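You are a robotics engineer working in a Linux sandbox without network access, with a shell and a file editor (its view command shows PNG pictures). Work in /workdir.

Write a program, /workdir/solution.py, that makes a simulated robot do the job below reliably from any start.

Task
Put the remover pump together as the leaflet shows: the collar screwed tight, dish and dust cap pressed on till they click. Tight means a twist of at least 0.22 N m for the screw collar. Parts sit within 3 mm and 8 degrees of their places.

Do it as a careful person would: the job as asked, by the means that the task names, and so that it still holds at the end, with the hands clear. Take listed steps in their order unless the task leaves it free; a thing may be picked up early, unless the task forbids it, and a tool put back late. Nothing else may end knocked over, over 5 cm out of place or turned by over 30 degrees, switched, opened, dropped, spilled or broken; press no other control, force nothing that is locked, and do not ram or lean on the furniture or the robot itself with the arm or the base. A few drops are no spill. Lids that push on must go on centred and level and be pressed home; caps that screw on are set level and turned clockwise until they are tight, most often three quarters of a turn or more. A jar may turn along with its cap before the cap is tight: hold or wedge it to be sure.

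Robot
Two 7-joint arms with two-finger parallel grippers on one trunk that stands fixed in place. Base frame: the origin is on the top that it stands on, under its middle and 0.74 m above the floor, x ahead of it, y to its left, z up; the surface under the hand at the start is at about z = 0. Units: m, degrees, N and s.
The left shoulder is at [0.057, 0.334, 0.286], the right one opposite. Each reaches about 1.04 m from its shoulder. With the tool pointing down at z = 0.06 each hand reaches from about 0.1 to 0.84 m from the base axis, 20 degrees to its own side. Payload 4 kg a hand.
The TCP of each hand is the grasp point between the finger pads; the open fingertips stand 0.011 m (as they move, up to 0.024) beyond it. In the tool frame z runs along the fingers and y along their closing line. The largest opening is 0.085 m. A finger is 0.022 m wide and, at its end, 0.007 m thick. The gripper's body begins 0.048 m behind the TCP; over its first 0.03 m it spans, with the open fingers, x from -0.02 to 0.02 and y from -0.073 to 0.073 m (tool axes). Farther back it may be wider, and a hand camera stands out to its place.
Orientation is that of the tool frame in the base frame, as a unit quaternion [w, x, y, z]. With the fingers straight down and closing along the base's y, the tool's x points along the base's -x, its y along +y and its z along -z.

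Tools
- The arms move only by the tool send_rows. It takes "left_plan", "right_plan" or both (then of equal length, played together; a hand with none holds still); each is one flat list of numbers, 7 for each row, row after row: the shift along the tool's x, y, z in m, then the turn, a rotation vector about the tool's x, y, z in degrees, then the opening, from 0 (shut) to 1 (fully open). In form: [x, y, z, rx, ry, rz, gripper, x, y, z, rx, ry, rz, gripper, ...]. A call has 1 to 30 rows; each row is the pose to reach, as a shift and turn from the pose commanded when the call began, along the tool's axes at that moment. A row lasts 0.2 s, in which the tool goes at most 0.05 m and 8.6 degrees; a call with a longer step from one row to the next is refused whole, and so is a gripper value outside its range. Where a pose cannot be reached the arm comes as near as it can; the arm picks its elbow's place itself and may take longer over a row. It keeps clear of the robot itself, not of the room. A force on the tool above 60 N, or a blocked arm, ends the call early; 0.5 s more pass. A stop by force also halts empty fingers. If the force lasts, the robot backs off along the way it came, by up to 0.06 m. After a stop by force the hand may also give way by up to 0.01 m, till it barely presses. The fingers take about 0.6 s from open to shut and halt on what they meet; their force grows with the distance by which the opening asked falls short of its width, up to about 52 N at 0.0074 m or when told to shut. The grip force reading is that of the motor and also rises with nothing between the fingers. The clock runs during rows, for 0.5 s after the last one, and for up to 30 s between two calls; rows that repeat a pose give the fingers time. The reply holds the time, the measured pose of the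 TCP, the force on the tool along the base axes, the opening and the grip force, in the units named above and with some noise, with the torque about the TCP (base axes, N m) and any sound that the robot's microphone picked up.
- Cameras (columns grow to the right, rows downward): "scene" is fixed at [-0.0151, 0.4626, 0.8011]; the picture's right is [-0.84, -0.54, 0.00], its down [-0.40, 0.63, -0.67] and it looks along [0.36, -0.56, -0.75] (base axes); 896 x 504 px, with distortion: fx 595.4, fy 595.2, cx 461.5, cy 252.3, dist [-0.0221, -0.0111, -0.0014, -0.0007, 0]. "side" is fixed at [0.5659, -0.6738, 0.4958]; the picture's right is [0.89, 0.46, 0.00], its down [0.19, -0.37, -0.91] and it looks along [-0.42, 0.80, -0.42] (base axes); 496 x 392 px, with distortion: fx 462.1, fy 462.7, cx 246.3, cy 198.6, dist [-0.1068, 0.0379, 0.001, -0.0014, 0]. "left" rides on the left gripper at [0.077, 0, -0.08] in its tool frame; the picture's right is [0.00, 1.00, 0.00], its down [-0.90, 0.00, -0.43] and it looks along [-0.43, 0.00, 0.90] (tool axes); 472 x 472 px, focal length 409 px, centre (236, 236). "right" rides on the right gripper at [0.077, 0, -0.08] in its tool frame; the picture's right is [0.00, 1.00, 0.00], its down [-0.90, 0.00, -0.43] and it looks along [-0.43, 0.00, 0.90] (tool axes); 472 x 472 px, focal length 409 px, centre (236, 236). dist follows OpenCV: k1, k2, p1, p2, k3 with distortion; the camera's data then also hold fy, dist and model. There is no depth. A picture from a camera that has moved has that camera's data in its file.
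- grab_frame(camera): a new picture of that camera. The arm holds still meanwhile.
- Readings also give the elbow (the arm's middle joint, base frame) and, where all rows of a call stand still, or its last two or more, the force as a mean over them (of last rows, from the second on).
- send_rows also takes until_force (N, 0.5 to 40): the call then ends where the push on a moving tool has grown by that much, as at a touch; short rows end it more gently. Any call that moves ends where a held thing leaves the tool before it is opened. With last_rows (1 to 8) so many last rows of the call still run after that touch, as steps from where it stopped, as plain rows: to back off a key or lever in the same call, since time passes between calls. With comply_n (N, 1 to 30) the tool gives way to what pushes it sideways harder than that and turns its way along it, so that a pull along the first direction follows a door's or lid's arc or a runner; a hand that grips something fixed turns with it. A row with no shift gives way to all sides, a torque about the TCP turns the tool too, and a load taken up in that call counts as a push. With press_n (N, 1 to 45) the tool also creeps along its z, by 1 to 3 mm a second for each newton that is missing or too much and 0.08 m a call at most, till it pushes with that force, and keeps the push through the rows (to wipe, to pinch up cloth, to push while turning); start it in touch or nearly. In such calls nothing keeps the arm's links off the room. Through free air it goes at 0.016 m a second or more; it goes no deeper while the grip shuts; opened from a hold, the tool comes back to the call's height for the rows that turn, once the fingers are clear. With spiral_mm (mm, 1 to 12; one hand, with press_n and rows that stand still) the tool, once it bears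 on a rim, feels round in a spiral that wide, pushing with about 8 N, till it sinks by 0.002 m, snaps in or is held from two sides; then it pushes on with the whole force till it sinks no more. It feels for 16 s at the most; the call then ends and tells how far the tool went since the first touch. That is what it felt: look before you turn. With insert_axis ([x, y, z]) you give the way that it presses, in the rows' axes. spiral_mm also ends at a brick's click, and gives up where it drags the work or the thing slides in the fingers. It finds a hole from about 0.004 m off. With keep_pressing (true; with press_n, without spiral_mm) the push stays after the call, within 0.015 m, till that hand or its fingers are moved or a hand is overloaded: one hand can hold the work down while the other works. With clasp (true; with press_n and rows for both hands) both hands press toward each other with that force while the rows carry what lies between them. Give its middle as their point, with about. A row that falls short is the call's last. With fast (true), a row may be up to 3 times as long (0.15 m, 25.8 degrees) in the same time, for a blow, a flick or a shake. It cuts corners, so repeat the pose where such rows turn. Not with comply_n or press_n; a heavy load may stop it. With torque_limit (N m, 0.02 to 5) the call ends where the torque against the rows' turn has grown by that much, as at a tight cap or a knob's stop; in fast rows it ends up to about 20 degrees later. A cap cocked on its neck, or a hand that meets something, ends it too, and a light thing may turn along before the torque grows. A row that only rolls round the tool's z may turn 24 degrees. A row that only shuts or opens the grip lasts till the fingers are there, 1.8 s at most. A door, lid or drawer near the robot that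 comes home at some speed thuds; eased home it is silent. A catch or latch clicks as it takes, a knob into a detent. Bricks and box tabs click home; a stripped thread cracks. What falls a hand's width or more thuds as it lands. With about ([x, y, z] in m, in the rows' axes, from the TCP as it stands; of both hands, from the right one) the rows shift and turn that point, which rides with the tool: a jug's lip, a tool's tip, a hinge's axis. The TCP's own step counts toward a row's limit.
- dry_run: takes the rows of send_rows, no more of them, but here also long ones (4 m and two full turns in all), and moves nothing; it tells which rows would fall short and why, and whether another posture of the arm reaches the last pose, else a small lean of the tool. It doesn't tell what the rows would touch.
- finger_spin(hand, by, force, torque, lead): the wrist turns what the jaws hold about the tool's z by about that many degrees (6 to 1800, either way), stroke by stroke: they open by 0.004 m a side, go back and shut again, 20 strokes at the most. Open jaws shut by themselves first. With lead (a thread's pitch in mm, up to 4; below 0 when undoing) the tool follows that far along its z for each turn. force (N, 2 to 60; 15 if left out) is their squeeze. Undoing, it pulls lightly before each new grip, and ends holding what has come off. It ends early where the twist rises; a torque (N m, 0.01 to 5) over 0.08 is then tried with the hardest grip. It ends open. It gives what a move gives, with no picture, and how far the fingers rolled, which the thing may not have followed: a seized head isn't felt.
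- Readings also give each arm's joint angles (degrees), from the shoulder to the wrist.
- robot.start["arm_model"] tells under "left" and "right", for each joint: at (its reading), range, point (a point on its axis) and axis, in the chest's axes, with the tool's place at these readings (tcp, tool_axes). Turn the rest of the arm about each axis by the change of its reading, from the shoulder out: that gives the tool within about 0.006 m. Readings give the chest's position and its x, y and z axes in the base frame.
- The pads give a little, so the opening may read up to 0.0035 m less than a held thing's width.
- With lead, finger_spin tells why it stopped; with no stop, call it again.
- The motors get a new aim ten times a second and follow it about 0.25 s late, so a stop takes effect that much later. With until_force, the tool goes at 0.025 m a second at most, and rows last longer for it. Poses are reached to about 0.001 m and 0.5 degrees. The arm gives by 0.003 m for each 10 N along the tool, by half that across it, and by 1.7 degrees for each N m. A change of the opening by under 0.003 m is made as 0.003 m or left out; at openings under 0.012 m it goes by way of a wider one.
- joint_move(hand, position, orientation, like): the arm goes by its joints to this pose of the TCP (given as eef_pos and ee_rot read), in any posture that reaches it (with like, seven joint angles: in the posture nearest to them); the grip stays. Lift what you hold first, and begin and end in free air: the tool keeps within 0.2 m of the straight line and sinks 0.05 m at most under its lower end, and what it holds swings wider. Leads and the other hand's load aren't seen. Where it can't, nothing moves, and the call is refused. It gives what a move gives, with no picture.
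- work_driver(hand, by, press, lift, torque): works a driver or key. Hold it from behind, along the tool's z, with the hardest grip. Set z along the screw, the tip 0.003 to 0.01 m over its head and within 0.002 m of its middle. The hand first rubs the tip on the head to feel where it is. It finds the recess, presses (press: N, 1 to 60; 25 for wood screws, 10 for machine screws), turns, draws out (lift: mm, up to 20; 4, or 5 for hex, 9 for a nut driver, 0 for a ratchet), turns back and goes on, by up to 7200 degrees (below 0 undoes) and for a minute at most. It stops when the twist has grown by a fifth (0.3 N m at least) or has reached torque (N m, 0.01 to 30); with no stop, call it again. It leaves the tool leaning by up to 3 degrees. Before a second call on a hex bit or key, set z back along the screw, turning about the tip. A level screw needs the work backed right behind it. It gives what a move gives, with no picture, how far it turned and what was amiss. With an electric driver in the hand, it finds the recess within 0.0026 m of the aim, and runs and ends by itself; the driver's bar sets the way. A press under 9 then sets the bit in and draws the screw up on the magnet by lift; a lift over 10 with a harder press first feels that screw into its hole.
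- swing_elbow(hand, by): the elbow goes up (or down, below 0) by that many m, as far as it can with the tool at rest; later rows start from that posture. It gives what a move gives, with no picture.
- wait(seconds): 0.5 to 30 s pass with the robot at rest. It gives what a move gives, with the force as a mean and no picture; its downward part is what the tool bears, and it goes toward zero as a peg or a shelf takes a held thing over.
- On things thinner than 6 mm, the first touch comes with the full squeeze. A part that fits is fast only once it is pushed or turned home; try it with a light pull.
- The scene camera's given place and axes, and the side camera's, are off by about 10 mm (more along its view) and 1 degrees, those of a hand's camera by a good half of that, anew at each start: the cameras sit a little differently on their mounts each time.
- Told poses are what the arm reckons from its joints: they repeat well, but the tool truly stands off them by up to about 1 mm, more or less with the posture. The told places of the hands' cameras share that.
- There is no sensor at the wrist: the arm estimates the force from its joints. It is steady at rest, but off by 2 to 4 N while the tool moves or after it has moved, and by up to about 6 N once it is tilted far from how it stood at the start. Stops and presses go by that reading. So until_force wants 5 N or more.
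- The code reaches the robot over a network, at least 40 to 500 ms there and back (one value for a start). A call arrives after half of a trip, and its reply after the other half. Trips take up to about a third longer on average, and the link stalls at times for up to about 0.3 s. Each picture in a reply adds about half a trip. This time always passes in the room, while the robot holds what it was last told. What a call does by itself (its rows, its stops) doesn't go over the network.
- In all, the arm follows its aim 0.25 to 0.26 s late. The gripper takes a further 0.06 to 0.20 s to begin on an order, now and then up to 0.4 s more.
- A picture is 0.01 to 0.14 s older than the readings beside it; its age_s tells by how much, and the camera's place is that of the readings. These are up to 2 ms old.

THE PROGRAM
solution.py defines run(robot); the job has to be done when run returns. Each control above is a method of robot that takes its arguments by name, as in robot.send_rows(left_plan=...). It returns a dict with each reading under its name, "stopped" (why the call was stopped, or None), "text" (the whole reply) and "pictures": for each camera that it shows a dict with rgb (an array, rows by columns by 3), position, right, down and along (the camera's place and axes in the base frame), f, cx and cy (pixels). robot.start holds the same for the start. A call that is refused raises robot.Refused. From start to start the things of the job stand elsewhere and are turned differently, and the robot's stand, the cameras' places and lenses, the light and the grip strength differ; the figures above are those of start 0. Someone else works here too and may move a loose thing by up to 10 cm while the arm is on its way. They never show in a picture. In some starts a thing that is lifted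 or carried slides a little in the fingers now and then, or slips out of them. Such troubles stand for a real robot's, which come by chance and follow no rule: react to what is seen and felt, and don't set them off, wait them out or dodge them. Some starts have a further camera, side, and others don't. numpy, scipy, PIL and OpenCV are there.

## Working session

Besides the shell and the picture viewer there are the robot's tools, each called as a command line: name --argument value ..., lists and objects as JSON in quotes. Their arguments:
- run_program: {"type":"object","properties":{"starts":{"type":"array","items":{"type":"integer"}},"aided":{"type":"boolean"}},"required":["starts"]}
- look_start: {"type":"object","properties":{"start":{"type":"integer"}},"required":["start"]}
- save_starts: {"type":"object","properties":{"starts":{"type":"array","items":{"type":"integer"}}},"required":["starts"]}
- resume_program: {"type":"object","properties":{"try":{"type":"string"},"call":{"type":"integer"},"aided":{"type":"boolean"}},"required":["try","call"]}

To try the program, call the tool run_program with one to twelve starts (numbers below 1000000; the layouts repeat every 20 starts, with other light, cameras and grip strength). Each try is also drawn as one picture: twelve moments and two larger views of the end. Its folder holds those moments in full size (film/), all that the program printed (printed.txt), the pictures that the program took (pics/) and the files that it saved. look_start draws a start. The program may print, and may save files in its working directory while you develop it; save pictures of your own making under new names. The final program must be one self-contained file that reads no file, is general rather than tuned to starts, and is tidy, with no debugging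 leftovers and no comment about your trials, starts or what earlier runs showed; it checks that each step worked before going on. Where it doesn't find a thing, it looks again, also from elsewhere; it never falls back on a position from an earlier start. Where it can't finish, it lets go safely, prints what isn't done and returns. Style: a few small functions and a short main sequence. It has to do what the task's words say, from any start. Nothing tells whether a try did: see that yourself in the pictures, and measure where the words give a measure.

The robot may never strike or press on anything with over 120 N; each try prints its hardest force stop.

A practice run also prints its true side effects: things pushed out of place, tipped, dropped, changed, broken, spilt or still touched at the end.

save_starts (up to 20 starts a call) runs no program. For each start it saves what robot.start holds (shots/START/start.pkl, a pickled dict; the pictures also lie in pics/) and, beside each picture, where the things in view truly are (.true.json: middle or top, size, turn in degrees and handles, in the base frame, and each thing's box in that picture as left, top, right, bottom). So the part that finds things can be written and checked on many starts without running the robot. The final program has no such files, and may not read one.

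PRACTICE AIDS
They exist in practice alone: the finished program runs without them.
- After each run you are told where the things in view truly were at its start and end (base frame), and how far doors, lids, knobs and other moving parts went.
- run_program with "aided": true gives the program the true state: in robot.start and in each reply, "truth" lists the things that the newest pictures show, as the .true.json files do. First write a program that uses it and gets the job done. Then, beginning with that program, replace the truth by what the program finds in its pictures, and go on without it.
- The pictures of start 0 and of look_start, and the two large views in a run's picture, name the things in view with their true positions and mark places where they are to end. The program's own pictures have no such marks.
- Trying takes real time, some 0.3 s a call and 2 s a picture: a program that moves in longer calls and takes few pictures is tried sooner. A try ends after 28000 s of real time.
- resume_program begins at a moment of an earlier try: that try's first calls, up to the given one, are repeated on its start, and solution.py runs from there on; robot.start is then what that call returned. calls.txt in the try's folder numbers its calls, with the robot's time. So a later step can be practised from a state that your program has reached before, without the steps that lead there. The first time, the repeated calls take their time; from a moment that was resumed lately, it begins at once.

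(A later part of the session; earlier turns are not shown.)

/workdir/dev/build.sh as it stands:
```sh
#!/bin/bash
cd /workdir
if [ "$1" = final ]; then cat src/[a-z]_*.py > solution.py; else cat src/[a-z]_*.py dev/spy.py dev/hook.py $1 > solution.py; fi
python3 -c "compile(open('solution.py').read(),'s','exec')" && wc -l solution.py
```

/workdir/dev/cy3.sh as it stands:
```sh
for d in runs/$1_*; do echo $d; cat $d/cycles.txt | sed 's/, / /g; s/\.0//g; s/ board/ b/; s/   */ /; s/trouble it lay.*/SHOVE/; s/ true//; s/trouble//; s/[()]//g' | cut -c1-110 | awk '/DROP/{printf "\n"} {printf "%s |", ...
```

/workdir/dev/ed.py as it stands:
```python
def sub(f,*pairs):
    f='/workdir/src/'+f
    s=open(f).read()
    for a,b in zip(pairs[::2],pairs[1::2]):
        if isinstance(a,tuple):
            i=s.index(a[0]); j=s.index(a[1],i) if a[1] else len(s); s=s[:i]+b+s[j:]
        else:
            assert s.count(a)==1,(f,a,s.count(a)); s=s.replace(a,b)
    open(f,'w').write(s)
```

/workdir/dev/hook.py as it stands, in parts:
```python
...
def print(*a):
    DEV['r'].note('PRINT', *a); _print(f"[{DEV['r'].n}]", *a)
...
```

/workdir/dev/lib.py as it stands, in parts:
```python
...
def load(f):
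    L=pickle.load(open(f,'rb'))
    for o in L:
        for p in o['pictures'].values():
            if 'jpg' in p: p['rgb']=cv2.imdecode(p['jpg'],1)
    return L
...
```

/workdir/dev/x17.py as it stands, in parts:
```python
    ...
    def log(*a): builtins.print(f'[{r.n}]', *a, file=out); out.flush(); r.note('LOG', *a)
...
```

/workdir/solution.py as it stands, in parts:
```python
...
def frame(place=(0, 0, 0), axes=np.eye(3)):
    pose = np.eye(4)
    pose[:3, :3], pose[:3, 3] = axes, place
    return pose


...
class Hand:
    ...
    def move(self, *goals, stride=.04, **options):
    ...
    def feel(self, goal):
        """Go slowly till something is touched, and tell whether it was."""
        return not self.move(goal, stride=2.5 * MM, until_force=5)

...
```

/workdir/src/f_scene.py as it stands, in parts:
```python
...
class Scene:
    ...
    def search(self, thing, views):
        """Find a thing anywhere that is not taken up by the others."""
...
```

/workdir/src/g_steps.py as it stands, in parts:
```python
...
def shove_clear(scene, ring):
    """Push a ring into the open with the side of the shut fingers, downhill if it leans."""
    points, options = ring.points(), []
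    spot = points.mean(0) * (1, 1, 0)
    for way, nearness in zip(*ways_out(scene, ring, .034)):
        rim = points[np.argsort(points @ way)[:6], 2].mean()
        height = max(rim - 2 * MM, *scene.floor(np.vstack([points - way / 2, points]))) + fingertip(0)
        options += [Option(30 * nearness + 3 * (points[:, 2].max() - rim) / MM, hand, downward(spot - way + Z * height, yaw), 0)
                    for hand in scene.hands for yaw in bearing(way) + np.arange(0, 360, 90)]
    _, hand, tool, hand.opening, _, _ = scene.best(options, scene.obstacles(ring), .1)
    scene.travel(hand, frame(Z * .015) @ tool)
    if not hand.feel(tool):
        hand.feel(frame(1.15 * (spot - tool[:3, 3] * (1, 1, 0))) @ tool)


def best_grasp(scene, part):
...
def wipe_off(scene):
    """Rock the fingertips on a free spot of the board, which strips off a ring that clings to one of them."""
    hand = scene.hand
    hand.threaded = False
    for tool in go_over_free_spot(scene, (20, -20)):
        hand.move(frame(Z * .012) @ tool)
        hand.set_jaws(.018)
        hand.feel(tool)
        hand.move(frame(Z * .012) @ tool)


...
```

run_program --starts '[316,317,311]' --aided true

```text
start 316: the program ran to its end; ended at 779 s after 402 calls; force stops 0; side effects: rp seal on the floor; picture: runs/047_start316/film.png
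truly, at the start (base frame, m): neck seal middle [0.251, 0.131, 0.02], turned -88.0 degrees; pump barrel middle [0.387, -0.142, 0.019], turned -31.0 degrees; coil spring middle [0.283, 0.008, 0.024], turned 13.0 degrees; pump plunger middle [0.279, 0.307, 0.016], turned -84.0 degrees; screw collar middle [0.396, -0.022, 0.022], turned 111.0 degrees; pump dish middle [0.256, -0.049, 0.018], turned -88.0 degrees; dust cap middle [0.297, -0.177, 0.03], turned 95.0 degrees; remover pump leaflet middle [0.554, 0.106, 0.133], turned -86.0 degrees; pump bottle middle [0.334, 0.044, 0.051], turned -88.0 degrees; small work board middle [0.294, 0.043, 0.037], turned -88.0 degrees; ribbon reel middle [0.602, -0.265, 0.015], turned 2.0 degrees; ribbon reel middle [0.567, -0.397, 0.015], turned 2.0 degrees; wrapping paper pack middle [0.567, 0.484, 0.016], turned -85.0 degrees
truly, at the end (base frame, m): neck seal middle [0.035, -1.142, -0.722], turned -96.0 degrees; pump barrel middle [0.387, -0.142, 0.019], turned -31.0 degrees; coil spring middle [0.283, 0.008, 0.024], turned 13.0 degrees; pump plunger middle [0.28, 0.311, 0.016], turned -100.0 degrees; screw collar middle [0.396, -0.022, 0.022], turned 111.0 degrees; pump dish middle [0.256, -0.049, 0.018], turned -88.0 degrees; dust cap middle [0.297, -0.177, 0.03], turned 95.0 degrees; pump bottle middle [0.334, 0.044, 0.051], turned -88.0 degrees; purple shorts middle [0.257, 0.59, 0.038], its own corners (two of the hem, then the upper outer ends) [[0.248, 0.544, 0.005], [0.378, 0.559, 0.005], [0.372, 0.663, 0.01], [0.223, 0.682, 0.006]], the middle of its top edge [0.331, 0.614, 0.005], 18% lying open; washing tub middle [0.277, 0.597, 0.043], turned 2.0 degrees; small work board middle [0.294, 0.043, 0.037], turned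 -88.0 degrees; remover pump leaflet middle [0.554, 0.106, 0.133], turned -86.0 degrees; ribbon reel middle [0.602, -0.265, 0.015], turned 2.0 degrees; ribbon reel middle [0.567, -0.397, 0.015], turned 2.0 degrees; wrapping paper pack middle [0.567, 0.484, 0.016], turned -85.0 degrees

start 317: the program ran to its end; ended at 889 s after 466 calls; force stops 0; side effects: rp seal is still touched; picture: runs/047_start317/film.png
truly, at the start (base frame, m): neck seal middle [0.188, 0.067, 0.02], turned -95.0 degrees; pump barrel middle [0.341, 0.002, 0.011], turned 148.0 degrees; coil spring middle [0.335, 0.094, 0.007], turned -99.0 degrees; pump plunger middle [0.275, 0.237, 0.006], turned 37.0 degrees; screw collar middle [0.288, -0.115, 0.025], turned -30.0 degrees; pump dish middle [0.165, -0.296, 0.008], turned 81.0 degrees; dust cap middle [0.262, -0.199, 0.03], turned 37.0 degrees; remover pump leaflet middle [0.49, -0.048, 0.133], turned -95.0 degrees; pump bottle middle [0.261, -0.029, 0.051], turned -95.0 degrees; small work board middle [0.221, -0.026, 0.037], turned -95.0 degrees; wrapping paper pack middle [0.544, 0.379, 0.016], turned -92.0 degrees; ribbon reel middle [0.489, -0.369, 0.015], turned -5.0 degrees; ribbon reel middle [0.439, -0.495, 0.015], turned -5.0 degrees
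truly, at the end (base frame, m): neck seal middle [0.26, -0.029, 0.101], turned 17.0 degrees; pump barrel middle [0.34, 0.0, 0.011], turned 148.0 degrees; coil spring middle [0.335, 0.094, 0.007], turned -99.0 degrees; pump plunger middle [0.275, 0.237, 0.006], turned 37.0 degrees; screw collar middle [0.288, -0.115, 0.025], turned -29.0 degrees; pump dish middle [0.165, -0.296, 0.008], turned 81.0 degrees; dust cap middle [0.262, -0.199, 0.03], turned 37.0 degrees; pump bottle middle [0.26, -0.029, 0.051], turned -94.0 degrees; small work board middle [0.221, -0.026, 0.037], turned -94.0 degrees; remover pump leaflet middle [0.49, -0.048, 0.133], turned -95.0 degrees; purple shorts middle [0.249, 0.522, 0.038], its own corners (two of the hem, then the upper outer ends) [[0.235, 0.478, 0.005], [0.366, 0.476, 0.005], [0.372, 0.58, 0.01], [0.226, 0.618, 0.006]], the middle of its top edge [0.326, 0.536, 0.005], 18% lying open; washing tub middle [0.27, 0.527, 0.043], turned -5.0 degrees; ribbon reel middle [0.489, -0.369, 0.015], turned -5.0 degrees

start 311: the program ran to its end; ended at 938 s after 499 calls; force stops 0; side effects: rp seal is still touched; picture: runs/047_start311/film.png
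truly, at the start (base frame, m): neck seal middle [0.233, 0.181, 0.02], turned -88.0 degrees; pump barrel middle [0.398, 0.291, 0.011], turned -15.0 degrees; coil spring middle [0.297, 0.16, 0.024], turned -119.0 degrees; pump plunger middle [0.344, 0.32, 0.026], turned -100.0 degrees; screw collar middle [0.382, -0.023, 0.021], turned 134.0 degrees; pump dish middle [0.234, 0.027, 0.018], turned 82.0 degrees; dust cap middle [0.292, -0.112, 0.03], turned -119.0 degrees; pump bottle middle [0.316, 0.094, 0.051], turned -88.0 degrees; remover pump leaflet middle [0.546, 0.101, 0.133], turned -88.0 degrees; small work board middle [0.276, 0.092, 0.037], turned -88.0 degrees; ribbon reel middle [0.582, -0.218, 0.015], turned 2.0 degrees
truly, at the end (base frame, m): neck seal middle [0.337, 0.099, 0.102], turned 80.0 degrees; pump barrel middle [0.398, 0.291, 0.011], turned -15.0 degrees; coil spring middle [0.297, 0.16, 0.024], turned -119.0 degrees; pump plunger middle [0.344, 0.32, 0.026], turned -100.0 degrees; screw collar middle [0.382, -0.023, 0.021], turned 134.0 degrees; pump dish middle [0.234, 0.027, 0.018], turned 82.0 degrees; dust cap middle [0.292, -0.112, 0.03], turned -119.0 degrees; pump bottle middle [0.338, 0.098, 0.051], turned -98.0 degrees; small work board middle [0.276, 0.092, 0.037], turned -88.0 degrees; remover pump leaflet middle [0.546, 0.101, 0.133], turned -88.0 degrees; purple shorts middle [0.242, 0.64, 0.038], its own corners (two of the hem, then the upper outer ends) [[0.233, 0.594, 0.005], [0.364, 0.608, 0.005], [0.358, 0.712, 0.01], [0.209, 0.733, 0.006]], the middle of its top edge [0.317, 0.663, 0.005], 18% lying open; washing tub middle [0.263, 0.647, 0.043], turned 2.0 degrees; ribbon reel middle [0.582, -0.218, 0.015], turned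 2.0 degrees; wrapping paper pack middle [0.552, 0.532, 0.016], turned -85.0 degrees
```

```bash
cd /workdir; bash dev/cy3.sh 047
```

```text
runs/047_start311
[29] [-40 90 20] 0 seen [-40 90 20] 0 b [276 92] |[43] OK 1 |
[44] DROP end [-40 77 23]  |[75] [-41 77 17] 15 seen [-41 77 16] 18 b [277 92] |[79] SHOVE |[95] [-39 50 12] 0 seen [-39 50 12] 0 b [277 93] |[109] OK 2 |
[110] DROP thing [-23 -209 58] cap |[140] [-42 -214 12] 0 seen [-41 -215 12] 0 b [277 93] |[157] OK 1 |
[158] DROP end [-40 72 23]  |[187] [-39 71 17] 15 seen [-39 71 16] 17 b [277 93] |[191] SHOVE |[207] [-40 49 12] 0 seen [-40 49 12] 0 b [277 92] |[223] OK 2 |
[224] DROP gap [80 59 30]  |[254] [-62 -136 12] 0 seen [-62 -136 12] 0 b [277 93] |[266]  it slipped out of the fingers |[294] [-77 -173 12] 0 seen [-77 -173 12] 0 b [277 92] |[311] OK 2 |
[312] DROP bar [-36 63 26]  |[340] [9 36 12] 0 seen [10 36 12] 0 b [277 92] |[348] SHOVE |[364] [43 47 12] 0 seen [43 46 12] 0 b [277 92] |[378] OK 2 |
[382] DROP thing [76 246 50] plunger |[414] [-67 1 12] 0 seen [-66 0 12] 0 b [277 92] |[426]  it slipped out of the fingers |[455] [-61 -22 12] 0 seen [-61 -22 12] 0 b [276 92] |[465]  it slipped out of the fingers |[467]  the arm was stopped on its way |[483] [-60 -24 12] 0 seen [-60 -24 12] 0 b [276 92] |[499] OK 4 |
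runs/047_start316
[29] [-40 90 20] 0 seen [-40 90 20] 0 b [294 43] |[43] OK 1 |
[44] DROP end [-40 73 23]  |[72] [13 -136 12] 0 seen [13 -136 12] 0 b [294 43] |[86] OK 1 |
[87] DROP thing [-16 243 40] plunger |[117] [-17 240 7] 18 seen [-16 240 7] 18 b [294 43] |[132] OK 1 |
[133] DROP end [-43 75 23]  |[161] [-43 74 17] 15 seen [-43 74 17] 17 b [294 43] |[165] SHOVE |[181] [-37 3 12] 0 seen [-37 3 12] 0 b [294 43] |[195] OK 2 |
[197] DROP gap [5 56 30]  |[227] [3 58 12] 0 seen [4 58 12] 0 b [294 43] |[242] OK 1 |
[243] DROP bar [-58 84 26]  |[271] [-307 -1174 -722] 90 seen [253 -334 13] 39 b [294 43] |[275]  it is not where it was |[290] [-306 -1174 -722] 90 seen False b [294 43] |[290]  it is not to be seen |[304] [-307 -1174 -722] 90 seen False b [294 43] |[304]  it is not to be seen |[318] [-306 -1174 -722] 90 seen False b [294 43] |[318]  it is not to be seen |[332] [-306 -1174 -722] 90 seen False b [294 43] |[332]  it is not to be seen |[346] [-305 -1174 -722] 90 seen False b [294 43] |[346]  it is not to be seen |[360] [-306 -1174 -722] 90 seen False b [294 43] |[360]  it is not to be seen |[374] [-307 -1174 -722] 90 seen False b [294 43] |[374]  it is not to be seen |[388] [-307 -1174 -722] 90 seen False b [295 43] |[388]  it is not to be seen |[402] [-306 -1174 -722] 90 seen False b [294 43] |[402]  it is not to be seen |[402] FAIL |
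runs/047_start317
[29] [-40 90 20] 0 seen [-40 90 20] 0 b [221 -26] |[43] OK 1 |
[44] DROP end [-43 77 23]  |[72] [-42 75 17] 15 seen [-42 76 17] 17 b [221 -26] |[76] SHOVE |[95] [-54 55 16] 14 seen [-56 56 12] 0 b [221 -25] |[113] OK 2 |
[114] DROP thing [150 42 41] barrel |[143] [150 41 2] 0 seen [149 41 2] 0 b [221 -26] |[159] OK 1 |
[160] DROP end [-41 110 23]  |[191] [-41 111 17] 15 seen [-41 111 16] 17 b [221 -26] |[195] SHOVE |[211] [-41 130 12] 0 seen [-41 130 12] 0 b [221 -25] |[221]  it slipped out of the fingers |[250] [-45 134 12] 0 seen [-46 133 12] 0 b [221 -26] |[268] OK 3 |
[269] DROP gap [69 56 30]  |[297] [71 59 12] 0 seen [71 60 12] 0 b [221 -26] |[308]  the fingers missed it |[337] [48 59 12] 0 seen [48 60 12] 0 b [221 -26] |[342] SHOVE |[358] [48 59 12] 0 seen [48 60 12] 0 b [221 -25] |[372] OK 3 |
[373] DROP bar [-27 89 26]  |[404] [-27 89 18] 19 seen [-28 90 16] 19 b [221 -25] |[420] OK 1 |
[421] DROP thing [102 1 42] barrel |[452] [-48 159 12] 0 seen [-48 160 12] 0 b [221 -25] |[466] OK 1 |
```

```bash
cd /workdir; dev/t 047_start316 243 262 190; python3 - <<'E'
import pickle,cv2,numpy as np
L=pickle.load(open('/workdir/runs/047_start316/log.pkl','rb'))
for o in L:
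    n=int(o['name'])
    if 238<n<275:
        print(n,list(o['pictures']),[(t['name'][-8:],np.round(np.array(t['centre'])*1e3).astype(int).tolist(),t['tilt']) for t in o['truth'] if 'seal' in t['name']])
E
```

```text
## best _run 12 left cost 0.0 strain 2.9 span 0.30 [0.0 0.0 0.0 198.0 104.0] gaps [16 35 50 48 16 34 50 58 40 49 40] None 0.0s
## LOG DROP bar [-58.0 84.0 26.0] 
244 l p=[237.1 113.3 69.2] F=[0.3 -0.6 1.2] w=6.5/0.1  ['heard: thud' ': the held thing left the tool
245 l p=[237.2 113.3 69.4] F=[0.5 -1.1 1.3] w=18.5/0.0  ['heard: thud']
## best go_over_free_spot 680 left cost 5.8 strain 0.1 span 0.50 [0.0 0.0 0.0 180.0 92.0] gaps [47 40 24 24 38 39 40 38 34 61 61] None 0.8s
247 l p=[323.4 -80.8 143.8] F=[-1.0 -1.5 0.9] w=18.5/0.0  
248 l p=[316.7 -80.8 45.2] F=[-0.1 -0.4 1.4] w=18.5/0.1  
249 l p=[316.7 -80.6 45.0] F=[0.1 -0.2 1.2] w=18.5/0.1  
250 l p=[315.5 -80.4 36.2] F=[-1.3 0.2 1.7] w=18.5/0.0 {uf: 5} [": FORCE
251 l p=[316.3 -80.8 44.8] F=[0.0 -0.7 1.4] w=18.5/0.1  
252 l p=[331.9 -80.6 45.6] F=[-1.1 -0.2 -0.4] w=18.5/0.0  
253 l p=[332.2 -80.3 45.1] F=[-1.3 -0.7 -0.5] w=18.5/0.1  
254 l p=[332.2 -80.7 36.3] F=[-1.7 -0.8 0.5] w=18.5/0.0 {uf: 5} [": FORCE
255 l p=[332.1 -80.5 44.7] F=[-0.9 -0.2 -1.0] w=18.5/0.1  
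256 l p=[303.7 547.2 319.1] F=[-0.2 -2.2 0.5] w=18.5/0.2  
257 l p=[299.8 620.4 339.2] F=[-0.2 -0.2 1.3] w=18.5/0.0  
258 l p=[370.3 339.3 265.6] F=[-0.3 -0.5 0.2] w=18.5/0.1  
259 l p=[370.1 339.7 265.4] F=[-0.4 -0.5 0.1] w=85.3/0.2  
261 l p=[399.9 211.1 265.4] F=[-0.5 -0.6 -0.5] w=85.3/0.1  
241 ['left'] [('eck seal', [335, 45, 101], 0)]
260 ['left'] [('eck seal', [35, -1142, -722], 90)]
262 ['left'] [('eck seal', [35, -1142, -722], 90)]
264 ['left'] [('eck seal', [35, -1142, -722], 90)]
267 ['right'] [('eck seal', [35, -1142, -722], 90)]
269 ['right'] [('eck seal', [35, -1142, -722], 90)]
271 ['right'] [('eck seal', [35, -1142, -722], 90)]
274 ['right'] [('eck seal', [35, -1142, -722], 90)]
```

```bash
cd /workdir && cat > dev/gr.py <<'E'
import re,glob,sys
for f in sorted(sum((glob.glob(f'runs/{r}_*/trace.txt') for r in sys.argv[1:]),[])):
    rows=[]
    for l in open(f):
        m=re.match(r'(\d+) ([lr]) t=\S+ p=\[(.*?)\] F=\[(.*?)\].* w=([\d.]+)/([\d.]+) (.*)',l)
        if m: rows.append((int(m[1]),[float(x) for x in m[3].split()],float(m[5]),float(m[6]),m[7]))
        elif 'measure seal' in l: tt=re.search(r'true_tilt=(\d+)',l); rows.append(('t',tt and min(int(tt[1]),180-int(tt[1]))))
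    out=[];R=[r for r in rows if r[0]!='t'];t=None
    for r in rows:
        if r[0]=='t': t=r[1]; continue
        i=R.index(r)
        if i>1 and i+4<len(R) and "'until_force': 5" in r[4] and "'until_force': 9" in R[i-1][4]:
            a,b,c,d=R[i+1:i+5]
            res='MISS' if b[2]<7.5 else 'LIFT' if c[3]<1 else 'CARRY' if d[3]<1 else ''
            out.append(f"{'t%s:'%t if t else ''}{a[1][2]-r[1][2]:.1f}>{b[1][2]-r[1][2]:.1f}/{b[3]:.0f}{res and ' '+res+str(r[0])}")
    print(f[5:17],' | '.join(out))
E
python3 dev/gr.py 046 047
```

```text
046_start312 0.8>1.3/10 | 0.1>0.3/22 | t20:0.6>1.5/1 MISS152 | t15:0.3>0.5/0 MISS214 | t15:1.1>1.2/0 MISS278 | t15:0.8>0.9/2 LIFT318 | t15:0.8>0.9/19 MISS354 | t15:0.8>1.0/0 MISS391 | 0.7>0.9/22 | 1.0>1.2/10 CARRY477 | 0.6>1.0/7 | t17:0.7>0.5/8 | 0.6>0.5/22 | 0.5>0.7/10 | t18:1.1>1.1/12
046_start315 0.8>1.0/12 | 0.6>0.9/14 CARRY80 | t21:0.9>1.1/9 | t27:1.0>1.0/8 | t38:3.9>3.8/12 | t28:0.1>0.2/27 | 1.0>1.1/14 | t21:0.8>3.6/14 MISS360 | 0.4>0.4/26 | 0.5>0.8/11
046_start316 0.8>0.7/29 | 1.1>1.1/28 CARRY78 | 0.8>1.1/26 | t15:0.6>0.7/0 MISS187 | t15:0.7>0.8/0 MISS250 | t15:1.0>1.0/0 MISS289 | t15:1.1>3.4/0 LIFT325 | t15:1.0>1.4/1 MISS388 | t15:1.0>2.0/22 MISS424
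046_start318 0.9>0.8/10 | t17:1.1>1.7/13 | 1.4>1.4/8 | t14:0.8>1.1/13 | 0.5>0.5/14 | 0.6>0.1/12 | 0.6>0.5/28 | t19:3.0>5.5/0 MISS381 | t18:0.8>1.5/25
047_start311 0.7>0.8/14 | 0.6>1.0/13 | 0.6>0.7/14 | 0.8>1.0/11 | 0.9>1.6/12 CARRY261 | 0.7>0.9/10 | 0.4>0.6/14 | 0.5>0.4/14 CARRY421 | 1.0>0.7/11 LIFT462 | 0.6>0.4/13
047_start316 0.4>0.6/26 | 0.4>0.6/26 | t18:0.4>0.5/28 | 1.1>1.0/26 | 0.9>0.8/26
047_start317 1.1>0.9/28 | t14:0.9>1.4/25 | 0.5>0.8/26 | 1.2>1.7/24 LIFT218 | 0.4>1.3/25 | 0.8>0.7/0 MISS304 | 0.8>0.8/12 | t19:0.7>0.6/26 | 0.9>1.1/27
```

```bash
cd /workdir && for s in "046_start312 479" "046_start315 82" "046_start316 80" "047_start311 263" "047_start311 423" "047_start311 464" "047_start317 220" "047_start316 240"; do set -- $s; awk -v a=$2 '$1>=a && $1<=a+4 && $3 ~ /^t=/' runs/$1/trace.txt | head -3 | sed -E 's/ F=\[[^]]*\] M=\[[^]]*\]//; s/q=.*//; s/\((left|right) hand\)//' | cut -c1-230; echo; done; grep -h -i "slip" runs/03[2-9]_*/printed.txt | sed 's/^\[[0-9]*\] //' | sort | uniq -c
```

```text
479 r t=1108.9 p=[207.9 26.4 34.5] w=9.6/10.2   
480 r t=1111.0 p=[207.8 26.3 46.6] w=9.6/10.7   
482 r t=1114.3 p=[303.9 -137.8 123.2] w=6.3/0.0  ['stopped in row 9 : the held thing left the tool; the commanded pose is now the measured one'] 

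82 r t=177.4 p=[279.5 -4.4 35.1] w=9.5/13.6   
83 r t=179.3 p=[280.2 -5.0 46.8] w=9.5/13.8   
85 r t=181.1 p=[315.1 26.5 160.0] w=6.0/0.1  ['heard: thud' 'stopped in row 5 : the held thing left the tool; the commanded pose is now the measured one'] 

80 r t=176.8 p=[249.9 302.9 24.8] w=9.6/28.2   
81 r t=179.3 p=[250.0 302.7 36.4] w=9.6/28.7   
83 r t=182.3 p=[334.0 58.5 156.9] w=8.1/0.1  ['heard: thud' 'stopped in row 12 : the held thing left the tool; the commanded pose is now the measured one'] 

263 r t=516.3 p=[231.8 -44.7 36.0] w=10.1/11.6   
264 r t=518.3 p=[231.9 -44.4 47.6] w=9.7/11.7   
266 r t=520.1 p=[257.6 -8.6 159.4] w=6.5/0.0  ['stopped in row 5 : the held thing left the tool; the commanded pose is now the measured one'] 

423 r t=807.4 p=[223.1 92.4 34.8] w=9.7/13.7   
424 r t=809.5 p=[222.8 92.1 47.2] w=9.7/13.4   
426 r t=811.1 p=[232.1 93.3 159.6] w=6.1/0.1  ['stopped in row 4 : the held thing left the tool; the commanded pose is now the measured one'] 

464 r t=877.6 p=[229.4 66.2 35.1] w=9.7/11.4   
465 r t=879.7 p=[229.4 65.8 47.3] w=10.1/0.0   
467 r t=881.9 p=[229.3 66.0 56.8] w=6.8/0.0  ['stopped in row 1 : the held thing left the tool; the commanded pose is now the measured one'] 

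220 r t=444.5 p=[202.2 109.6 36.1] w=9.5/23.9   
221 r t=446.5 p=[202.4 109.8 46.9] w=6.5/0.0  ['stopped in row 7 : the held thing left the tool; the commanded pose is now the measured one'] 
223 r t=451.2 p=[184.3 153.6 144.3] w=6.5/0.1   

240 l t=466.1 p=[321.9 46.6 123.9] w=9.6/24.6   
242 l t=467.5 p=[320.9 46.0 124.2] w=9.6/25.3   
244 l t=472.0 p=[237.1 113.3 69.2] w=6.5/0.1  ['heard: thud' 'stopped in row 19 : the held thing left the tool; the commanded pose is now the measured one'] 

      1 LAY FAILED collar 180 it slipped out of the fingers
      1 Trouble with the barrel: it slipped out of the fingers
      6 Trouble with the seal: it slipped out of the fingers
      1 trouble dish 180 it slipped out of the fingers
```

```bash
cd /workdir && python3 - <<'E'
exec(open('/workdir/dev/ed.py').read())
sub('g_steps.py', '''    hand = scene.hand
    hand.threaded = False
''', '''    hand = scene.hand
''', '''        hand.feel(tool)
        hand.move(frame(Z * .012) @ tool)
''', '''        hand.feel(tool)
        hand.move(frame(Z * .012) @ tool)
    hand.threaded = False
''')
E
dev/build.sh final; python3 -m pyflakes solution.py; awk 'length>135' solution.py | wc -l; rm -rf keep/src_048; cp -r src keep/src_048; cp solution.py keep/solution_048.py
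```

```text
1325 solution.py
2
python3.13: No module named pyflakes
```

run_program --starts '[320,321,322,323,324,325,326,327,328,329]'

```text
start 320: the program ran to its end; ended at 488 s after 282 calls; force stops 0; side effects: none; picture: runs/048_start320/film.png
truly, at the start (base frame, m): neck seal middle [0.236, 0.081, 0.02], turned -83.0 degrees; pump barrel middle [0.25, 0.212, 0.019], turned 69.0 degrees; coil spring middle [0.274, -0.05, 0.024], turned 60.0 degrees; pump plunger middle [0.226, 0.16, 0.026], turned -83.0 degrees; screw collar middle [0.381, 0.103, 0.021], turned 92.0 degrees; pump dish middle [0.256, 0.0, 0.018], turned 13.0 degrees; dust cap middle [0.309, -0.107, 0.03], turned 167.0 degrees; remover pump leaflet middle [0.538, 0.005, 0.133], turned -82.0 degrees; pump bottle middle [0.326, 0.001, 0.051], turned -83.0 degrees; small work board middle [0.286, -0.004, 0.037], turned -83.0 degrees; wrapping paper pack middle [0.522, 0.458, 0.016], turned -80.0 degrees; ribbon reel middle [0.618, -0.286, 0.015], turned 7.0 degrees; ribbon reel middle [0.594, -0.42, 0.015], turned 7.0 degrees
truly, at the end (base frame, m): neck seal middle [0.327, 0.011, 0.09], turned -85.0 degrees; pump barrel middle [0.327, 0.011, 0.06], turned -171.0 degrees; coil spring middle [0.328, 0.012, 0.08], turned 44.0 degrees; pump plunger middle [0.327, 0.011, 0.11], turned -90.0 degrees; screw collar middle [0.327, 0.01, 0.092], turned 76.0 degrees; pump dish middle [0.327, 0.011, 0.125], turned 3.0 degrees; dust cap middle [0.327, 0.01, 0.117], turned 165.0 degrees; purple shorts middle [0.204, 0.539, 0.038], its own corners (two of the hem, then the upper outer ends) [[0.199, 0.493, 0.005], [0.328, 0.518, 0.005], [0.313, 0.621, 0.01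], [0.163, 0.628, 0.006]], the middle of its top edge [0.277, 0.568, 0.005], 18% lying open; washing tub middle [0.224, 0.548, 0.043], turned 7.0 degrees; hand towel middle [0.379, -0.893, 0.15], its own corners [[0.28, -1.124, 0.142], [0.288, -1.122, 0.148], [0.293, -1.124, 0.154], [0.284, -1.107, 0.16]], 26% lying open; wrapping paper pack middle [0.522, 0.458, 0.016], turned -80.0 degrees
The pump is assembled.

start 321: the program ran to its end; ended at 538 s after 321 calls; force stops 0; side effects: none; picture: runs/048_start321/film.png
truly, at the start (base frame, m): neck seal middle [0.243, 0.163, 0.02], turned -84.0 degrees; pump barrel middle [0.405, 0.122, 0.015], turned 47.0 degrees; coil spring middle [0.297, 0.127, 0.024], turned -141.0 degrees; pump plunger middle [0.27, 0.345, 0.016], turned 125.0 degrees; screw collar middle [0.412, -0.034, 0.02], turned -146.0 degrees; pump dish middle [0.259, -0.016, 0.018], turned -84.0 degrees; dust cap middle [0.328, -0.04, 0.03], turned -23.0 degrees; pump bottle middle [0.332, 0.082, 0.051], turned -84.0 degrees; remover pump leaflet middle [0.56, 0.106, 0.133], turned -84.0 degrees; small work board middle [0.292, 0.078, 0.037], turned -84.0 degrees; wrapping paper pack middle [0.536, 0.535, 0.016], turned -81.0 degrees
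truly, at the end (base frame, m): neck seal middle [0.337, 0.092, 0.09], turned -91.0 degrees; pump barrel middle [0.337, 0.091, 0.06], turned -173.0 degrees; coil spring middle [0.336, 0.091, 0.08], turned 17.0 degrees; pump plunger middle [0.337, 0.092, 0.11], turned 120.0 degrees; screw collar middle [0.337, 0.092, 0.092], turned -163.0 degrees; pump dish middle [0.337, 0.092, 0.125], turned -79.0 degrees; dust cap middle [0.337, 0.092, 0.117], turned -23.0 degrees; hand towel middle [0.37, -0.814, 0.15], its own corners [[0.267, -1.042, 0.142], [0.275, -1.04, 0.148], [0.28, -1.043, 0.154], [0.271, -1.025, 0.16]], 26% lying open; purple shorts middle [0.219, 0.622, 0.038], its own corners (two of the hem, then the upper outer ends) [[0.214, 0.575, 0.005], [0.343, 0.598, 0.005], [0.33, 0.702, 0.01], [0.18, 0.712, 0.006]], the middle of its top edge [0.292, 0.65, 0.005], 18% lying open; washing tub middle [0.239, 0.63, 0.043], turned 6.0 degrees; wrapping paper pack middle [0.536, 0.535, 0.016], turned -81.0 degrees
Trouble with the spring: it did not land on its seat
The pump is assembled.

start 322: the program ran to its end; ended at 503 s after 283 calls; force stops 0; side effects: none; picture: runs/048_start322/film.png
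truly, at the start (base frame, m): neck seal middle [0.277, 0.102, 0.02], turned -90.0 degrees; pump barrel middle [0.439, 0.015, 0.011], turned -146.0 degrees; coil spring middle [0.304, 0.158, 0.024], turned -167.0 degrees; pump plunger middle [0.299, 0.236, 0.026], turned -6.0 degrees; screw collar middle [0.433, 0.137, 0.015], turned -6.0 degrees; pump dish middle [0.276, -0.078, 0.018], turned -90.0 degrees; dust cap middle [0.333, -0.159, 0.03], turned 48.0 degrees; remover pump leaflet middle [0.579, 0.006, 0.133], turned -91.0 degrees; pump bottle middle [0.358, 0.012, 0.051], turned -90.0 degrees; small work board middle [0.318, 0.012, 0.037], turned -90.0 degrees; ribbon reel middle [0.615, -0.306, 0.015], turned 0.0 degrees; ribbon reel middle [0.576, -0.436, 0.015], turned 0.0 degrees; purple shorts middle [0.298, 0.561, 0.038], its own corners (two of the hem, then the upper outer ends) [[0.288, 0.515, 0.005], [0.418, 0.525, 0.005], [0.416, 0.629, 0.01], [0.267, 0.654, 0.006]], the middle of its top edge [0.374, 0.581, 0.005], 18% lying open; wrapping paper pack middle [0.605, 0.444, 0.016], turned -87.0 degrees; washing tub middle [0.319, 0.567, 0.043], turned 0.0 degrees
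truly, at the end (base frame, m): neck seal middle [0.36, 0.024, 0.09], turned -95.0 degrees; pump barrel middle [0.359, 0.025, 0.06], turned 37.0 degrees; coil spring middle [0.359, 0.026, 0.08], turned -156.0 degrees; pump plunger middle [0.36, 0.025, 0.11], turned -6.0 degrees; screw collar middle [0.359, 0.024, 0.092], turned -22.0 degrees; pump dish middle [0.36, 0.025, 0.125], turned -86.0 degrees; dust cap middle [0.359, 0.024, 0.117], turned 48.0 degrees; purple shorts middle [0.298, 0.561, 0.038], its own corners (two of the hem, then the upper outer ends) [[0.288, 0.515, 0.005], [0.418, 0.525, 0.005], [0.416, 0.629, 0.01], [0.267, 0.654, 0.006]], the middle of its top edge [0.374, 0.581, 0.005], 18% lying open; hand towel middle [0.309, -0.883, 0.15], its own corners [[0.184, -1.1, 0.142], [0.193, -1.099, 0.148], [0.197, -1.102, 0.154], [0.19, -1.084, 0.16]], 26% lying open; washing tub middle [0.319, 0.567, 0.043], turned 0.0 degrees
The pump is assembled.

start 323: the program ran to its end; ended at 532 s after 293 calls; force stops 0; side effects: none; picture: runs/048_start323/film.png
truly, at the start (base frame, m): neck seal middle [0.257, 0.152, 0.02], turned -84.0 degrees; pump barrel middle [0.402, -0.085, 0.021], turned 14.0 degrees; coil spring middle [0.277, 0.112, 0.024], turned 43.0 degrees; pump plunger middle [0.378, 0.326, 0.016], turned 50.0 degrees; screw collar middle [0.433, -0.017, 0.015], turned 54.0 degrees; pump dish middle [0.286, 0.007, 0.018], turned -111.0 degrees; dust cap middle [0.31, -0.064, 0.03], turned -70.0 degrees; pump bottle middle [0.346, 0.071, 0.051], turned -84.0 degrees; remover pump leaflet middle [0.569, 0.071, 0.133], turned -83.0 degrees; small work board middle [0.306, 0.067, 0.037], turned -84.0 degrees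; ribbon reel middle [0.634, -0.22, 0.015], turned 6.0 degrees
truly, at the end (base frame, m): neck seal middle [0.353, 0.075, 0.09], turned -93.0 degrees; pump barrel middle [0.353, 0.074, 0.06], turned -151.0 degrees; coil spring middle [0.352, 0.075, 0.08], turned 48.0 degrees; pump plunger middle [0.352, 0.075, 0.11], turned 37.0 degrees; screw collar middle [0.353, 0.075, 0.092], turned 39.0 degrees; pump dish middle [0.352, 0.075, 0.125], turned -110.0 degrees; dust cap middle [0.353, 0.075, 0.117], turned -70.0 degrees; hand towel middle [0.387, -0.824, 0.15], its own corners [[0.285, -1.053, 0.142], [0.294, -1.051, 0.148], [0.299, -1.054, 0.154], [0.289, -1.036, 0.16]], 26% lying open; purple shorts middle [0.231, 0.61, 0.038], its own corners (two of the hem, then the upper outer ends) [[0.226, 0.564, 0.005], [0.355, 0.587, 0.005], [0.341, 0.691, 0.01], [0.191, 0.7, 0.006]], the middle of its top edge [0.304, 0.639, 0.005], 18% lying open; washing tub middle [0.251, 0.619, 0.043], turned 6.0 degrees; wrapping paper pack middle [0.548, 0.525, 0.016], turned -81.0 degrees
The pump is assembled.

start 324: the program ran to its end; ended at 600 s after 308 calls; force stops 1, the hardest at 75 N; side effects: none; picture: runs/048_start324/film.png
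truly, at the start (base frame, m): neck seal middle [0.284, 0.041, 0.02], turned -92.0 degrees; pump barrel middle [0.377, -0.207, 0.021], turned -24.0 degrees; coil spring middle [0.431, -0.006, 0.014], turned -41.0 degrees; pump plunger middle [0.287, -0.169, 0.026], turned -94.0 degrees; screw collar middle [0.367, 0.085, 0.025], turned 101.0 degrees; pump dish middle [0.29, -0.042, 0.018], turned 64.0 degrees; dust cap middle [0.446, -0.097, 0.02], turned 161.0 degrees; remover pump leaflet middle [0.591, -0.059, 0.133], turned -92.0 degrees; pump bottle middle [0.361, -0.052, 0.051], turned -92.0 degrees; small work board middle [0.321, -0.051, 0.037], turned -92.0 degrees; wrapping paper pack middle [0.624, 0.37, 0.016], turned -89.0 degrees; ribbon reel middle [0.607, -0.379, 0.015], turned -2.0 degrees
truly, at the end (base frame, m): neck seal middle [0.378, -0.058, 0.09], turned -112.0 degrees; pump barrel middle [0.377, -0.059, 0.06], turned -156.0 degrees; coil spring middle [0.378, -0.06, 0.08], turned -103.0 degrees; pump plunger middle [0.377, -0.059, 0.11], turned -124.0 degrees; screw collar middle [0.377, -0.058, 0.092], turned 69.0 degrees; pump dish middle [0.377, -0.059, 0.125], turned 51.0 degrees; dust cap middle [0.377, -0.058, 0.117], turned 160.0 degrees; purple shorts middle [0.322, 0.498, 0.038], its own corners (two of the hem, then the upper outer ends) [[0.31, 0.453, 0.005], [0.441, 0.459, 0.005], [0.442, 0.563, 0.01], [0.295, 0.593, 0.006]], the middle of its top edge [0.399, 0.516, 0.005], 18% lying open; washing tub middle [0.343, 0.504, 0.043], turned -2.0 degrees; hand towel middle [0.279, -0.944, 0.15], its own corners [[0.146, -1.157, 0.142], [0.155, -1.156, 0.148], [0.16, -1.159, 0.154], [0.153, -1.141, 0.16]], 26% lying open; ribbon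 reel middle [0.563, -0.508, 0.015], turned -2.0 degrees
The pump is assembled.

start 325: the program ran to its end; ended at 556 s after 285 calls; force stops 0; side effects: none; picture: runs/048_start325/film.png
truly, at the start (base frame, m): neck seal middle [0.202, 0.08, 0.02], turned -93.0 degrees; pump barrel middle [0.249, 0.175, 0.024], turned -105.0 degrees; coil spring middle [0.354, 0.07, 0.014], turned 99.0 degrees; pump plunger middle [0.325, 0.248, 0.016], turned 72.0 degrees; screw collar middle [0.217, -0.107, 0.025], turned 51.0 degrees; pump dish middle [0.186, -0.202, 0.018], turned -70.0 degrees; dust cap middle [0.259, -0.209, 0.03], turned 148.0 degrees; remover pump leaflet middle [0.494, 0.001, 0.133], turned -95.0 degrees; pump bottle middle [0.277, -0.015, 0.051], turned -93.0 degrees; small work board middle [0.237, -0.012, 0.037], turned -93.0 degrees; wrapping paper pack middle [0.551, 0.4, 0.016], turned -90.0 degrees; ribbon reel middle [0.513, -0.349, 0.015], turned -3.0 degrees
truly, at the end (base frame, m): neck seal middle [0.283, -0.019, 0.09], turned -101.0 degrees; pump barrel middle [0.282, -0.018, 0.06], turned -175.0 degrees; coil spring middle [0.282, -0.018, 0.08], turned 80.0 degrees; pump plunger middle [0.282, -0.019, 0.11], turned 60.0 degrees; screw collar middle [0.282, -0.019, 0.092], turned 34.0 degrees; pump dish middle [0.282, -0.019, 0.125], turned -72.0 degrees; dust cap middle [0.282, -0.019, 0.117], turned 146.0 degrees; purple shorts middle [0.253, 0.536, 0.038], its own corners (two of the hem, then the upper outer ends) [[0.24, 0.492, 0.005], [0.371, 0.493, 0.005], [0.374, 0.598, 0.01], [0.228, 0.631, 0.006]], the middle of its top edge [0.329, 0.552, 0.005], 18% lying open; washing tub middle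 [0.274, 0.541, 0.043], turned -3.0 degrees; hand towel middle [0.171, -0.905, 0.15], its own corners [[0.033, -1.114, 0.142], [0.041, -1.113, 0.148], [0.046, -1.116, 0.154], [0.04, -1.098, 0.16]], 26% lying open; ribbon reel middle [0.466, -0.476, 0.015], turned -3.0 degrees
The pump is assembled.

start 326: the program ran to its end; ended at 625 s after 295 calls; force stops 0; side effects: none; picture: runs/048_start326/film.png
truly, at the start (base frame, m): neck seal middle [0.214, 0.128, 0.02], turned -97.0 degrees; pump barrel middle [0.379, 0.064, 0.011], turned -111.0 degrees; coil spring middle [0.347, 0.029, 0.006], turned -97.0 degrees; pump plunger middle [0.24, 0.246, 0.026], turned 104.0 degrees; screw collar middle [0.375, 0.139, 0.015], turned -138.0 degrees; pump dish middle [0.19, -0.05, 0.018], turned -97.0 degrees; dust cap middle [0.215, -0.173, 0.03], turned -118.0 degrees; remover pump leaflet middle [0.51, 0.002, 0.133], turned -97.0 degrees; ribbon reel middle [0.497, -0.319, 0.015], turned -7.0 degrees; pump bottle middle [0.282, 0.029, 0.051], turned -97.0 degrees; small work board middle [0.243, 0.034, 0.037], turned -97.0 degrees; ribbon reel middle [0.441, -0.443, 0.015], turned -7.0 degrees
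truly, at the end (base frame, m): neck seal middle [0.285, 0.04, 0.09], turned -106.0 degrees; pump barrel middle [0.286, 0.041, 0.06], turned -166.0 degrees; coil spring middle [0.286, 0.041, 0.08], turned -129.0 degrees; pump plunger middle [0.285, 0.04, 0.11], turned 98.0 degrees; screw collar middle [0.285, 0.041, 0.092], turned -154.0 degrees; pump dish middle [0.285, 0.04, 0.125], turned -100.0 degrees; dust cap middle [0.285, 0.041, 0.117], turned -118.0 degrees; purple shorts middle [0.293, 0.581, 0.038], its own corners (two of the hem, then the upper outer ends) [[0.277, 0.537, 0.005], [0.408, 0.53, 0.005], [0.419, 0.634, 0.01], [0.275, 0.677, 0.006]], the middle of its top edge [0.371, 0.592, 0.005], 18% lying open; washing tub middle [0.315, 0.585, 0.043], turned -7.0 degrees; hand towel middle [0.12, -0.852, 0.15], its own corners [[-0.032, -1.052, 0.142], [-0.023, -1.052, 0.148], [-0.019, -1.055, 0.154], [-0.024, -1.036, 0.16]], 26% lying open; ribbon reel middle [0.441, -0.443, 0.015], turned -7.0 degrees
The pump is assembled.

start 327: the program ran to its end; ended at 614 s after 330 calls; force stops 0; side effects: none; picture: runs/048_start327/film.png
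truly, at the start (base frame, m): neck seal middle [0.232, 0.141, 0.02], turned -89.0 degrees; pump barrel middle [0.394, 0.228, 0.015], turned 60.0 degrees; coil spring middle [0.356, 0.136, 0.024], turned -123.0 degrees; pump plunger middle [0.235, 0.079, 0.026], turned 78.0 degrees; screw collar middle [0.353, -0.029, 0.025], turned 39.0 degrees; pump dish middle [0.24, 0.025, 0.018], turned 29.0 degrees; dust cap middle [0.271, -0.163, 0.03], turned -104.0 degrees; remover pump leaflet middle [0.543, 0.055, 0.133], turned -89.0 degrees; ribbon reel middle [0.572, -0.265, 0.015], turned 1.0 degrees; pump bottle middle [0.313, 0.052, 0.051], turned -89.0 degrees; ribbon reel middle [0.534, -0.396, 0.015], turned 1.0 degrees; small work board middle [0.273, 0.051, 0.037], turned -89.0 degrees
truly, at the end (base frame, m): neck seal middle [0.312, 0.058, 0.09], turned -91.0 degrees; pump barrel middle [0.312, 0.057, 0.06], turned -113.0 degrees; coil spring middle [0.311, 0.057, 0.08], turned -117.0 degrees; pump plunger middle [0.312, 0.057, 0.11], turned 82.0 degrees; screw collar middle [0.312, 0.057, 0.092], turned 26.0 degrees; pump dish middle [0.312, 0.057, 0.125], turned 32.0 degrees; dust cap middle [0.312, 0.057, 0.117], turned -98.0 degrees; hand towel middle [0.269, -0.843, 0.15], its own corners [[0.145, -1.062, 0.142], [0.154, -1.06, 0.148], [0.159, -1.063, 0.154], [0.151, -1.045, 0.16]], 26% lying open; purple shorts middle [0.251, 0.6, 0.038], its own corners (two of the hem, then the upper outer ends) [[0.241, 0.554, 0.005], [0.371, 0.565, 0.005], [0.368, 0.669, 0.01], [0.22, 0.693, 0.006]], the middle of its top edge [0.326, 0.621, 0.005], 18% lying open; washing tub middle [0.272, 0.606, 0.043], turned 1.0 degrees; wrapping paper pack middle [0.558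, 0.485, 0.016], turned -86.0 degrees
Trouble with the cap: it did not land on its seat
The pump is assembled.

start 328: the program ran to its end; ended at 624 s after 310 calls; force stops 0; side effects: none; picture: runs/048_start328/film.png
truly, at the start (base frame, m): neck seal middle [0.197, 0.15, 0.02], turned -96.0 degrees; pump barrel middle [0.278, 0.266, 0.02], turned -69.0 degrees; coil spring middle [0.281, 0.197, 0.024], turned 40.0 degrees; pump plunger middle [0.226, 0.315, 0.006], turned -174.0 degrees; screw collar middle [0.249, -0.015, 0.025], turned 171.0 degrees; pump dish middle [0.212, -0.195, 0.008], turned 2.0 degrees; dust cap middle [0.201, -0.082, 0.03], turned -118.0 degrees; remover pump leaflet middle [0.457, 0.016, 0.133], turned -99.0 degrees; wrapping paper pack middle [0.563, 0.452, 0.016], turned -93.0 degrees; pump bottle middle [0.267, 0.052, 0.051], turned -96.0 degrees; purple shorts middle [0.272, 0.603, 0.038], its own corners (two of the hem, then the upper outer ends) [[0.256, 0.56, 0.005], [0.387, 0.554, 0.005], [0.397, 0.658, 0.01], [0.252, 0.7, 0.006]], the middle of its top edge [0.349, 0.615, 0.005], 18% lying open; washing tub middle [0.293, 0.608, 0.043], turned -6.0 degrees; small work board middle [0.227, 0.056, 0.037], turned -96.0 degrees; ribbon reel middle [0.485, -0.294, 0.015], turned -6.0 degrees
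truly, at the end (base frame, m): pump barrel middle [0.277, 0.057, 0.06], turned -129.0 degrees; coil spring middle [0.278, 0.056, 0.08], turned 34.0 degrees; pump plunger middle [0.277, 0.057, 0.11], turned 123.0 degrees; screw collar middle [0.277, 0.056, 0.092], turned 155.0 degrees; pump dish middle [0.277, 0.057, 0.125], turned -3.0 degrees; dust cap middle [0.277, 0.056, 0.117], turned -119.0 degrees; purple shorts middle [0.272, 0.603, 0.038], its own corners (two of the hem, then the upper outer ends) [[0.256, 0.56, 0.005], [0.387, 0.554, 0.005], [0.397, 0.658, 0.01], [0.252, 0.7, 0.006]], the middle of its top edge [0.349, 0.615, 0.005], 18% lying open; washing tub middle [0.293, 0.608, 0.043], turned -6.0 degrees; hand towel middle [0.114, -0.831, 0.15], its own corners [[-0.035, -1.033, 0.142], [-0.026, -1.032, 0.148], [-0.022, -1.036, 0.154], [-0.027, -1.017, 0.16]], 26% lying open; ribbon reel middle [0.431, -0.419, 0.015], turned -6.0 degrees; wrapping paper pack middle [0.563, 0.452, 0.016], turned -93.0 degrees
The pump is assembled.

start 329: the program ran to its end; ended at 586 s after 337 calls; force stops 0; side effects: none; picture: runs/048_start329/film.png
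truly, at the start (base frame, m): neck seal middle [0.233, 0.039, 0.02], turned -89.0 degrees; pump barrel middle [0.343, 0.126, 0.021], turned 3.0 degrees; coil spring middle [0.401, -0.022, 0.014], turned -75.0 degrees; pump plunger middle [0.262, 0.211, 0.016], turned 55.0 degrees; screw collar middle [0.395, -0.164, 0.015], turned -141.0 degrees; pump dish middle [0.272, -0.296, 0.012], turned -110.0 degrees; dust cap middle [0.252, -0.18, 0.03], turned 146.0 degrees; pump bottle middle [0.314, -0.05, 0.051], turned -89.0 degrees; remover pump leaflet middle [0.544, -0.047, 0.133], turned -89.0 degrees; small work board middle [0.274, -0.05, 0.037], turned -89.0 degrees; ribbon reel middle [0.573, -0.367, 0.015], turned 1.0 degrees
truly, at the end (base frame, m): neck seal middle [0.322, -0.046, 0.09], turned -95.0 degrees; pump barrel middle [0.322, -0.046, 0.06], turned 172.0 degrees; coil spring middle [0.322, -0.046, 0.08], turned -68.0 degrees; pump plunger middle [0.322, -0.046, 0.11], turned 46.0 degrees; screw collar middle [0.321, -0.046, 0.092], turned -159.0 degrees; dust cap middle [0.321, -0.046, 0.117], turned 140.0 degrees; purple shorts middle [0.253, 0.498, 0.038], its own corners (two of the hem, then the upper outer ends) [[0.243, 0.453, 0.005], [0.374, 0.463, 0.005], [0.37, 0.568, 0.01], [0.222, 0.591, 0.006]], the middle of its top edge [0.328, 0.519, 0.005], 18% lying open; washing tub middle [0.274, 0.505, 0.043], turned 1.0 degrees; hand towel middle [0.268, -0.945, 0.15], its own corners [[0.145, -1.163, 0.142], [0.153, -1.162, 0.148], [0.158, -1.165, 0.154], [0.15, -1.146, 0.16]], 26% lying open; ribbon reel middle [0.534, -0.498, 0.015], turned 1.0 degrees
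Trouble with the cap: it lies otherwise than it seemed
The pump is assembled.
```

```bash
cd /workdir; cat dev/pp.py; ls runs/048_start328 runs/048_start328/pics | tr '\n' ' ' | sed 's/[0-9]*_[a-z]*.json //g'; echo; ls runs/048_start329/pics | grep png | tail -14 | tr '\n' ' '; sed -n '40,46p;225,232p' runs/048_start328/calls.txt | cut -c1-200
```

```text
import sys,glob,cv2,numpy as np
d,cols,sc=sys.argv[1],int(sys.argv[2]),float(sys.argv[3]); ims=[]
for f in sorted(glob.glob(d+'/pics/*_[lr]*.png')):
    n=int(f.split('/')[-1][:3].strip('_')) if False else int(f.split('/')[-1].split('_')[0])
    if len(sys.argv)>4 and not any(int(s.split('-')[0])<=n<=int(s.split('-')[-1]) for s in sys.argv[4:]): continue
    im=cv2.resize(cv2.imread(f),None,fx=sc,fy=sc,interpolation=cv2.INTER_AREA); cv2.putText(im,f.split('/')[-1][:6],(3,14),0,.5,(0,0,255)); ims.append((n,im))
ims=[i for n,i in sorted(ims,key=lambda t:t[0])]
h,w=ims[0].shape[:2]; M=np.zeros((-(-len(ims)//cols)*h,cols*w,3),np.uint8)
for k,i in enumerate(ims): M[k//cols*h:k//cols*h+h,k%cols*w:k%cols*w+w]=i
cv2.imwrite('/workdir/v/a.png',M)
runs/048_start328: calls.txt film film.png pics printed.txt solution.py  runs/048_start328/pics: 000_left.png 000_right.png 000_scene.png 000_side.png 010_left.png 013_left.png 015_left.png 018_left.png 022_left.png 026_right.png 029_right.png 031_right.png 034_right.png 038_right.png 042_right.png 045_right.png 055_right.png 062_right.png 064_right.png 080_right.png 082_right.png 085_right.png 088_right.png 097_left.png 099_left.png 109_left.png 111_left.png 119_left.png 121_left.png 127_right.png 130_right.png 136_right.png 143_right.png 145_right.png 149_right.png 151_right.png 160_left.png 162_left.png 175_left.png 177_left.png 186_left.png 188_left.png 191_left.png 193_left.png 200_left.png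 208_left.png 210_left.png 215_left.png 226_left.png 238_left.png 248_left.png 258_left.png 274_left.png 276_left.png 279_left.png 281_left.png 288_left.png 298_left.png 300_left.png 313_left.png 315_left.png 318_left.png 320_left.png 327_left.png 345_left.png 347_left.png 
316_left.png 323_left.png 325_left.png 327_left.png 331_right.png 333_right.png 335_right.png 340_left.png 342_left.png 348_left.png 361_left.png 363_left.png 374_left.png 376_left.png 40 118.6 s dry_run
41 121.0 s send_rows
42 121.3 s grab_frame
43 122.9 s send_rows
44 125.0 s send_rows
45 126.8 s send_rows
46 128.0 s send_rows
225 473.8 s send_rows
226 476.1 s send_rows
227 478.5 s send_rows
228 480.7 s send_rows
229 483.0 s send_rows
230 485.7 s send_rows
231 488.2 s send_rows
232 490.9 s send_rows
```

```bash
cd /workdir && python3 dev/pp.py runs/048_start328 3 0.8 82 136 347 && cp v/a.png v/b.png && python3 dev/pp.py runs/048_start329 3 0.8 290-310 376 && python3 -c "
import cv2,numpy as np
a,b=cv2.imread('v/b.png'),cv2.imread('v/a.png'); cv2.imwrite('v/a.png',np.vstack([a,b]))"
```

```text
(no output)
```

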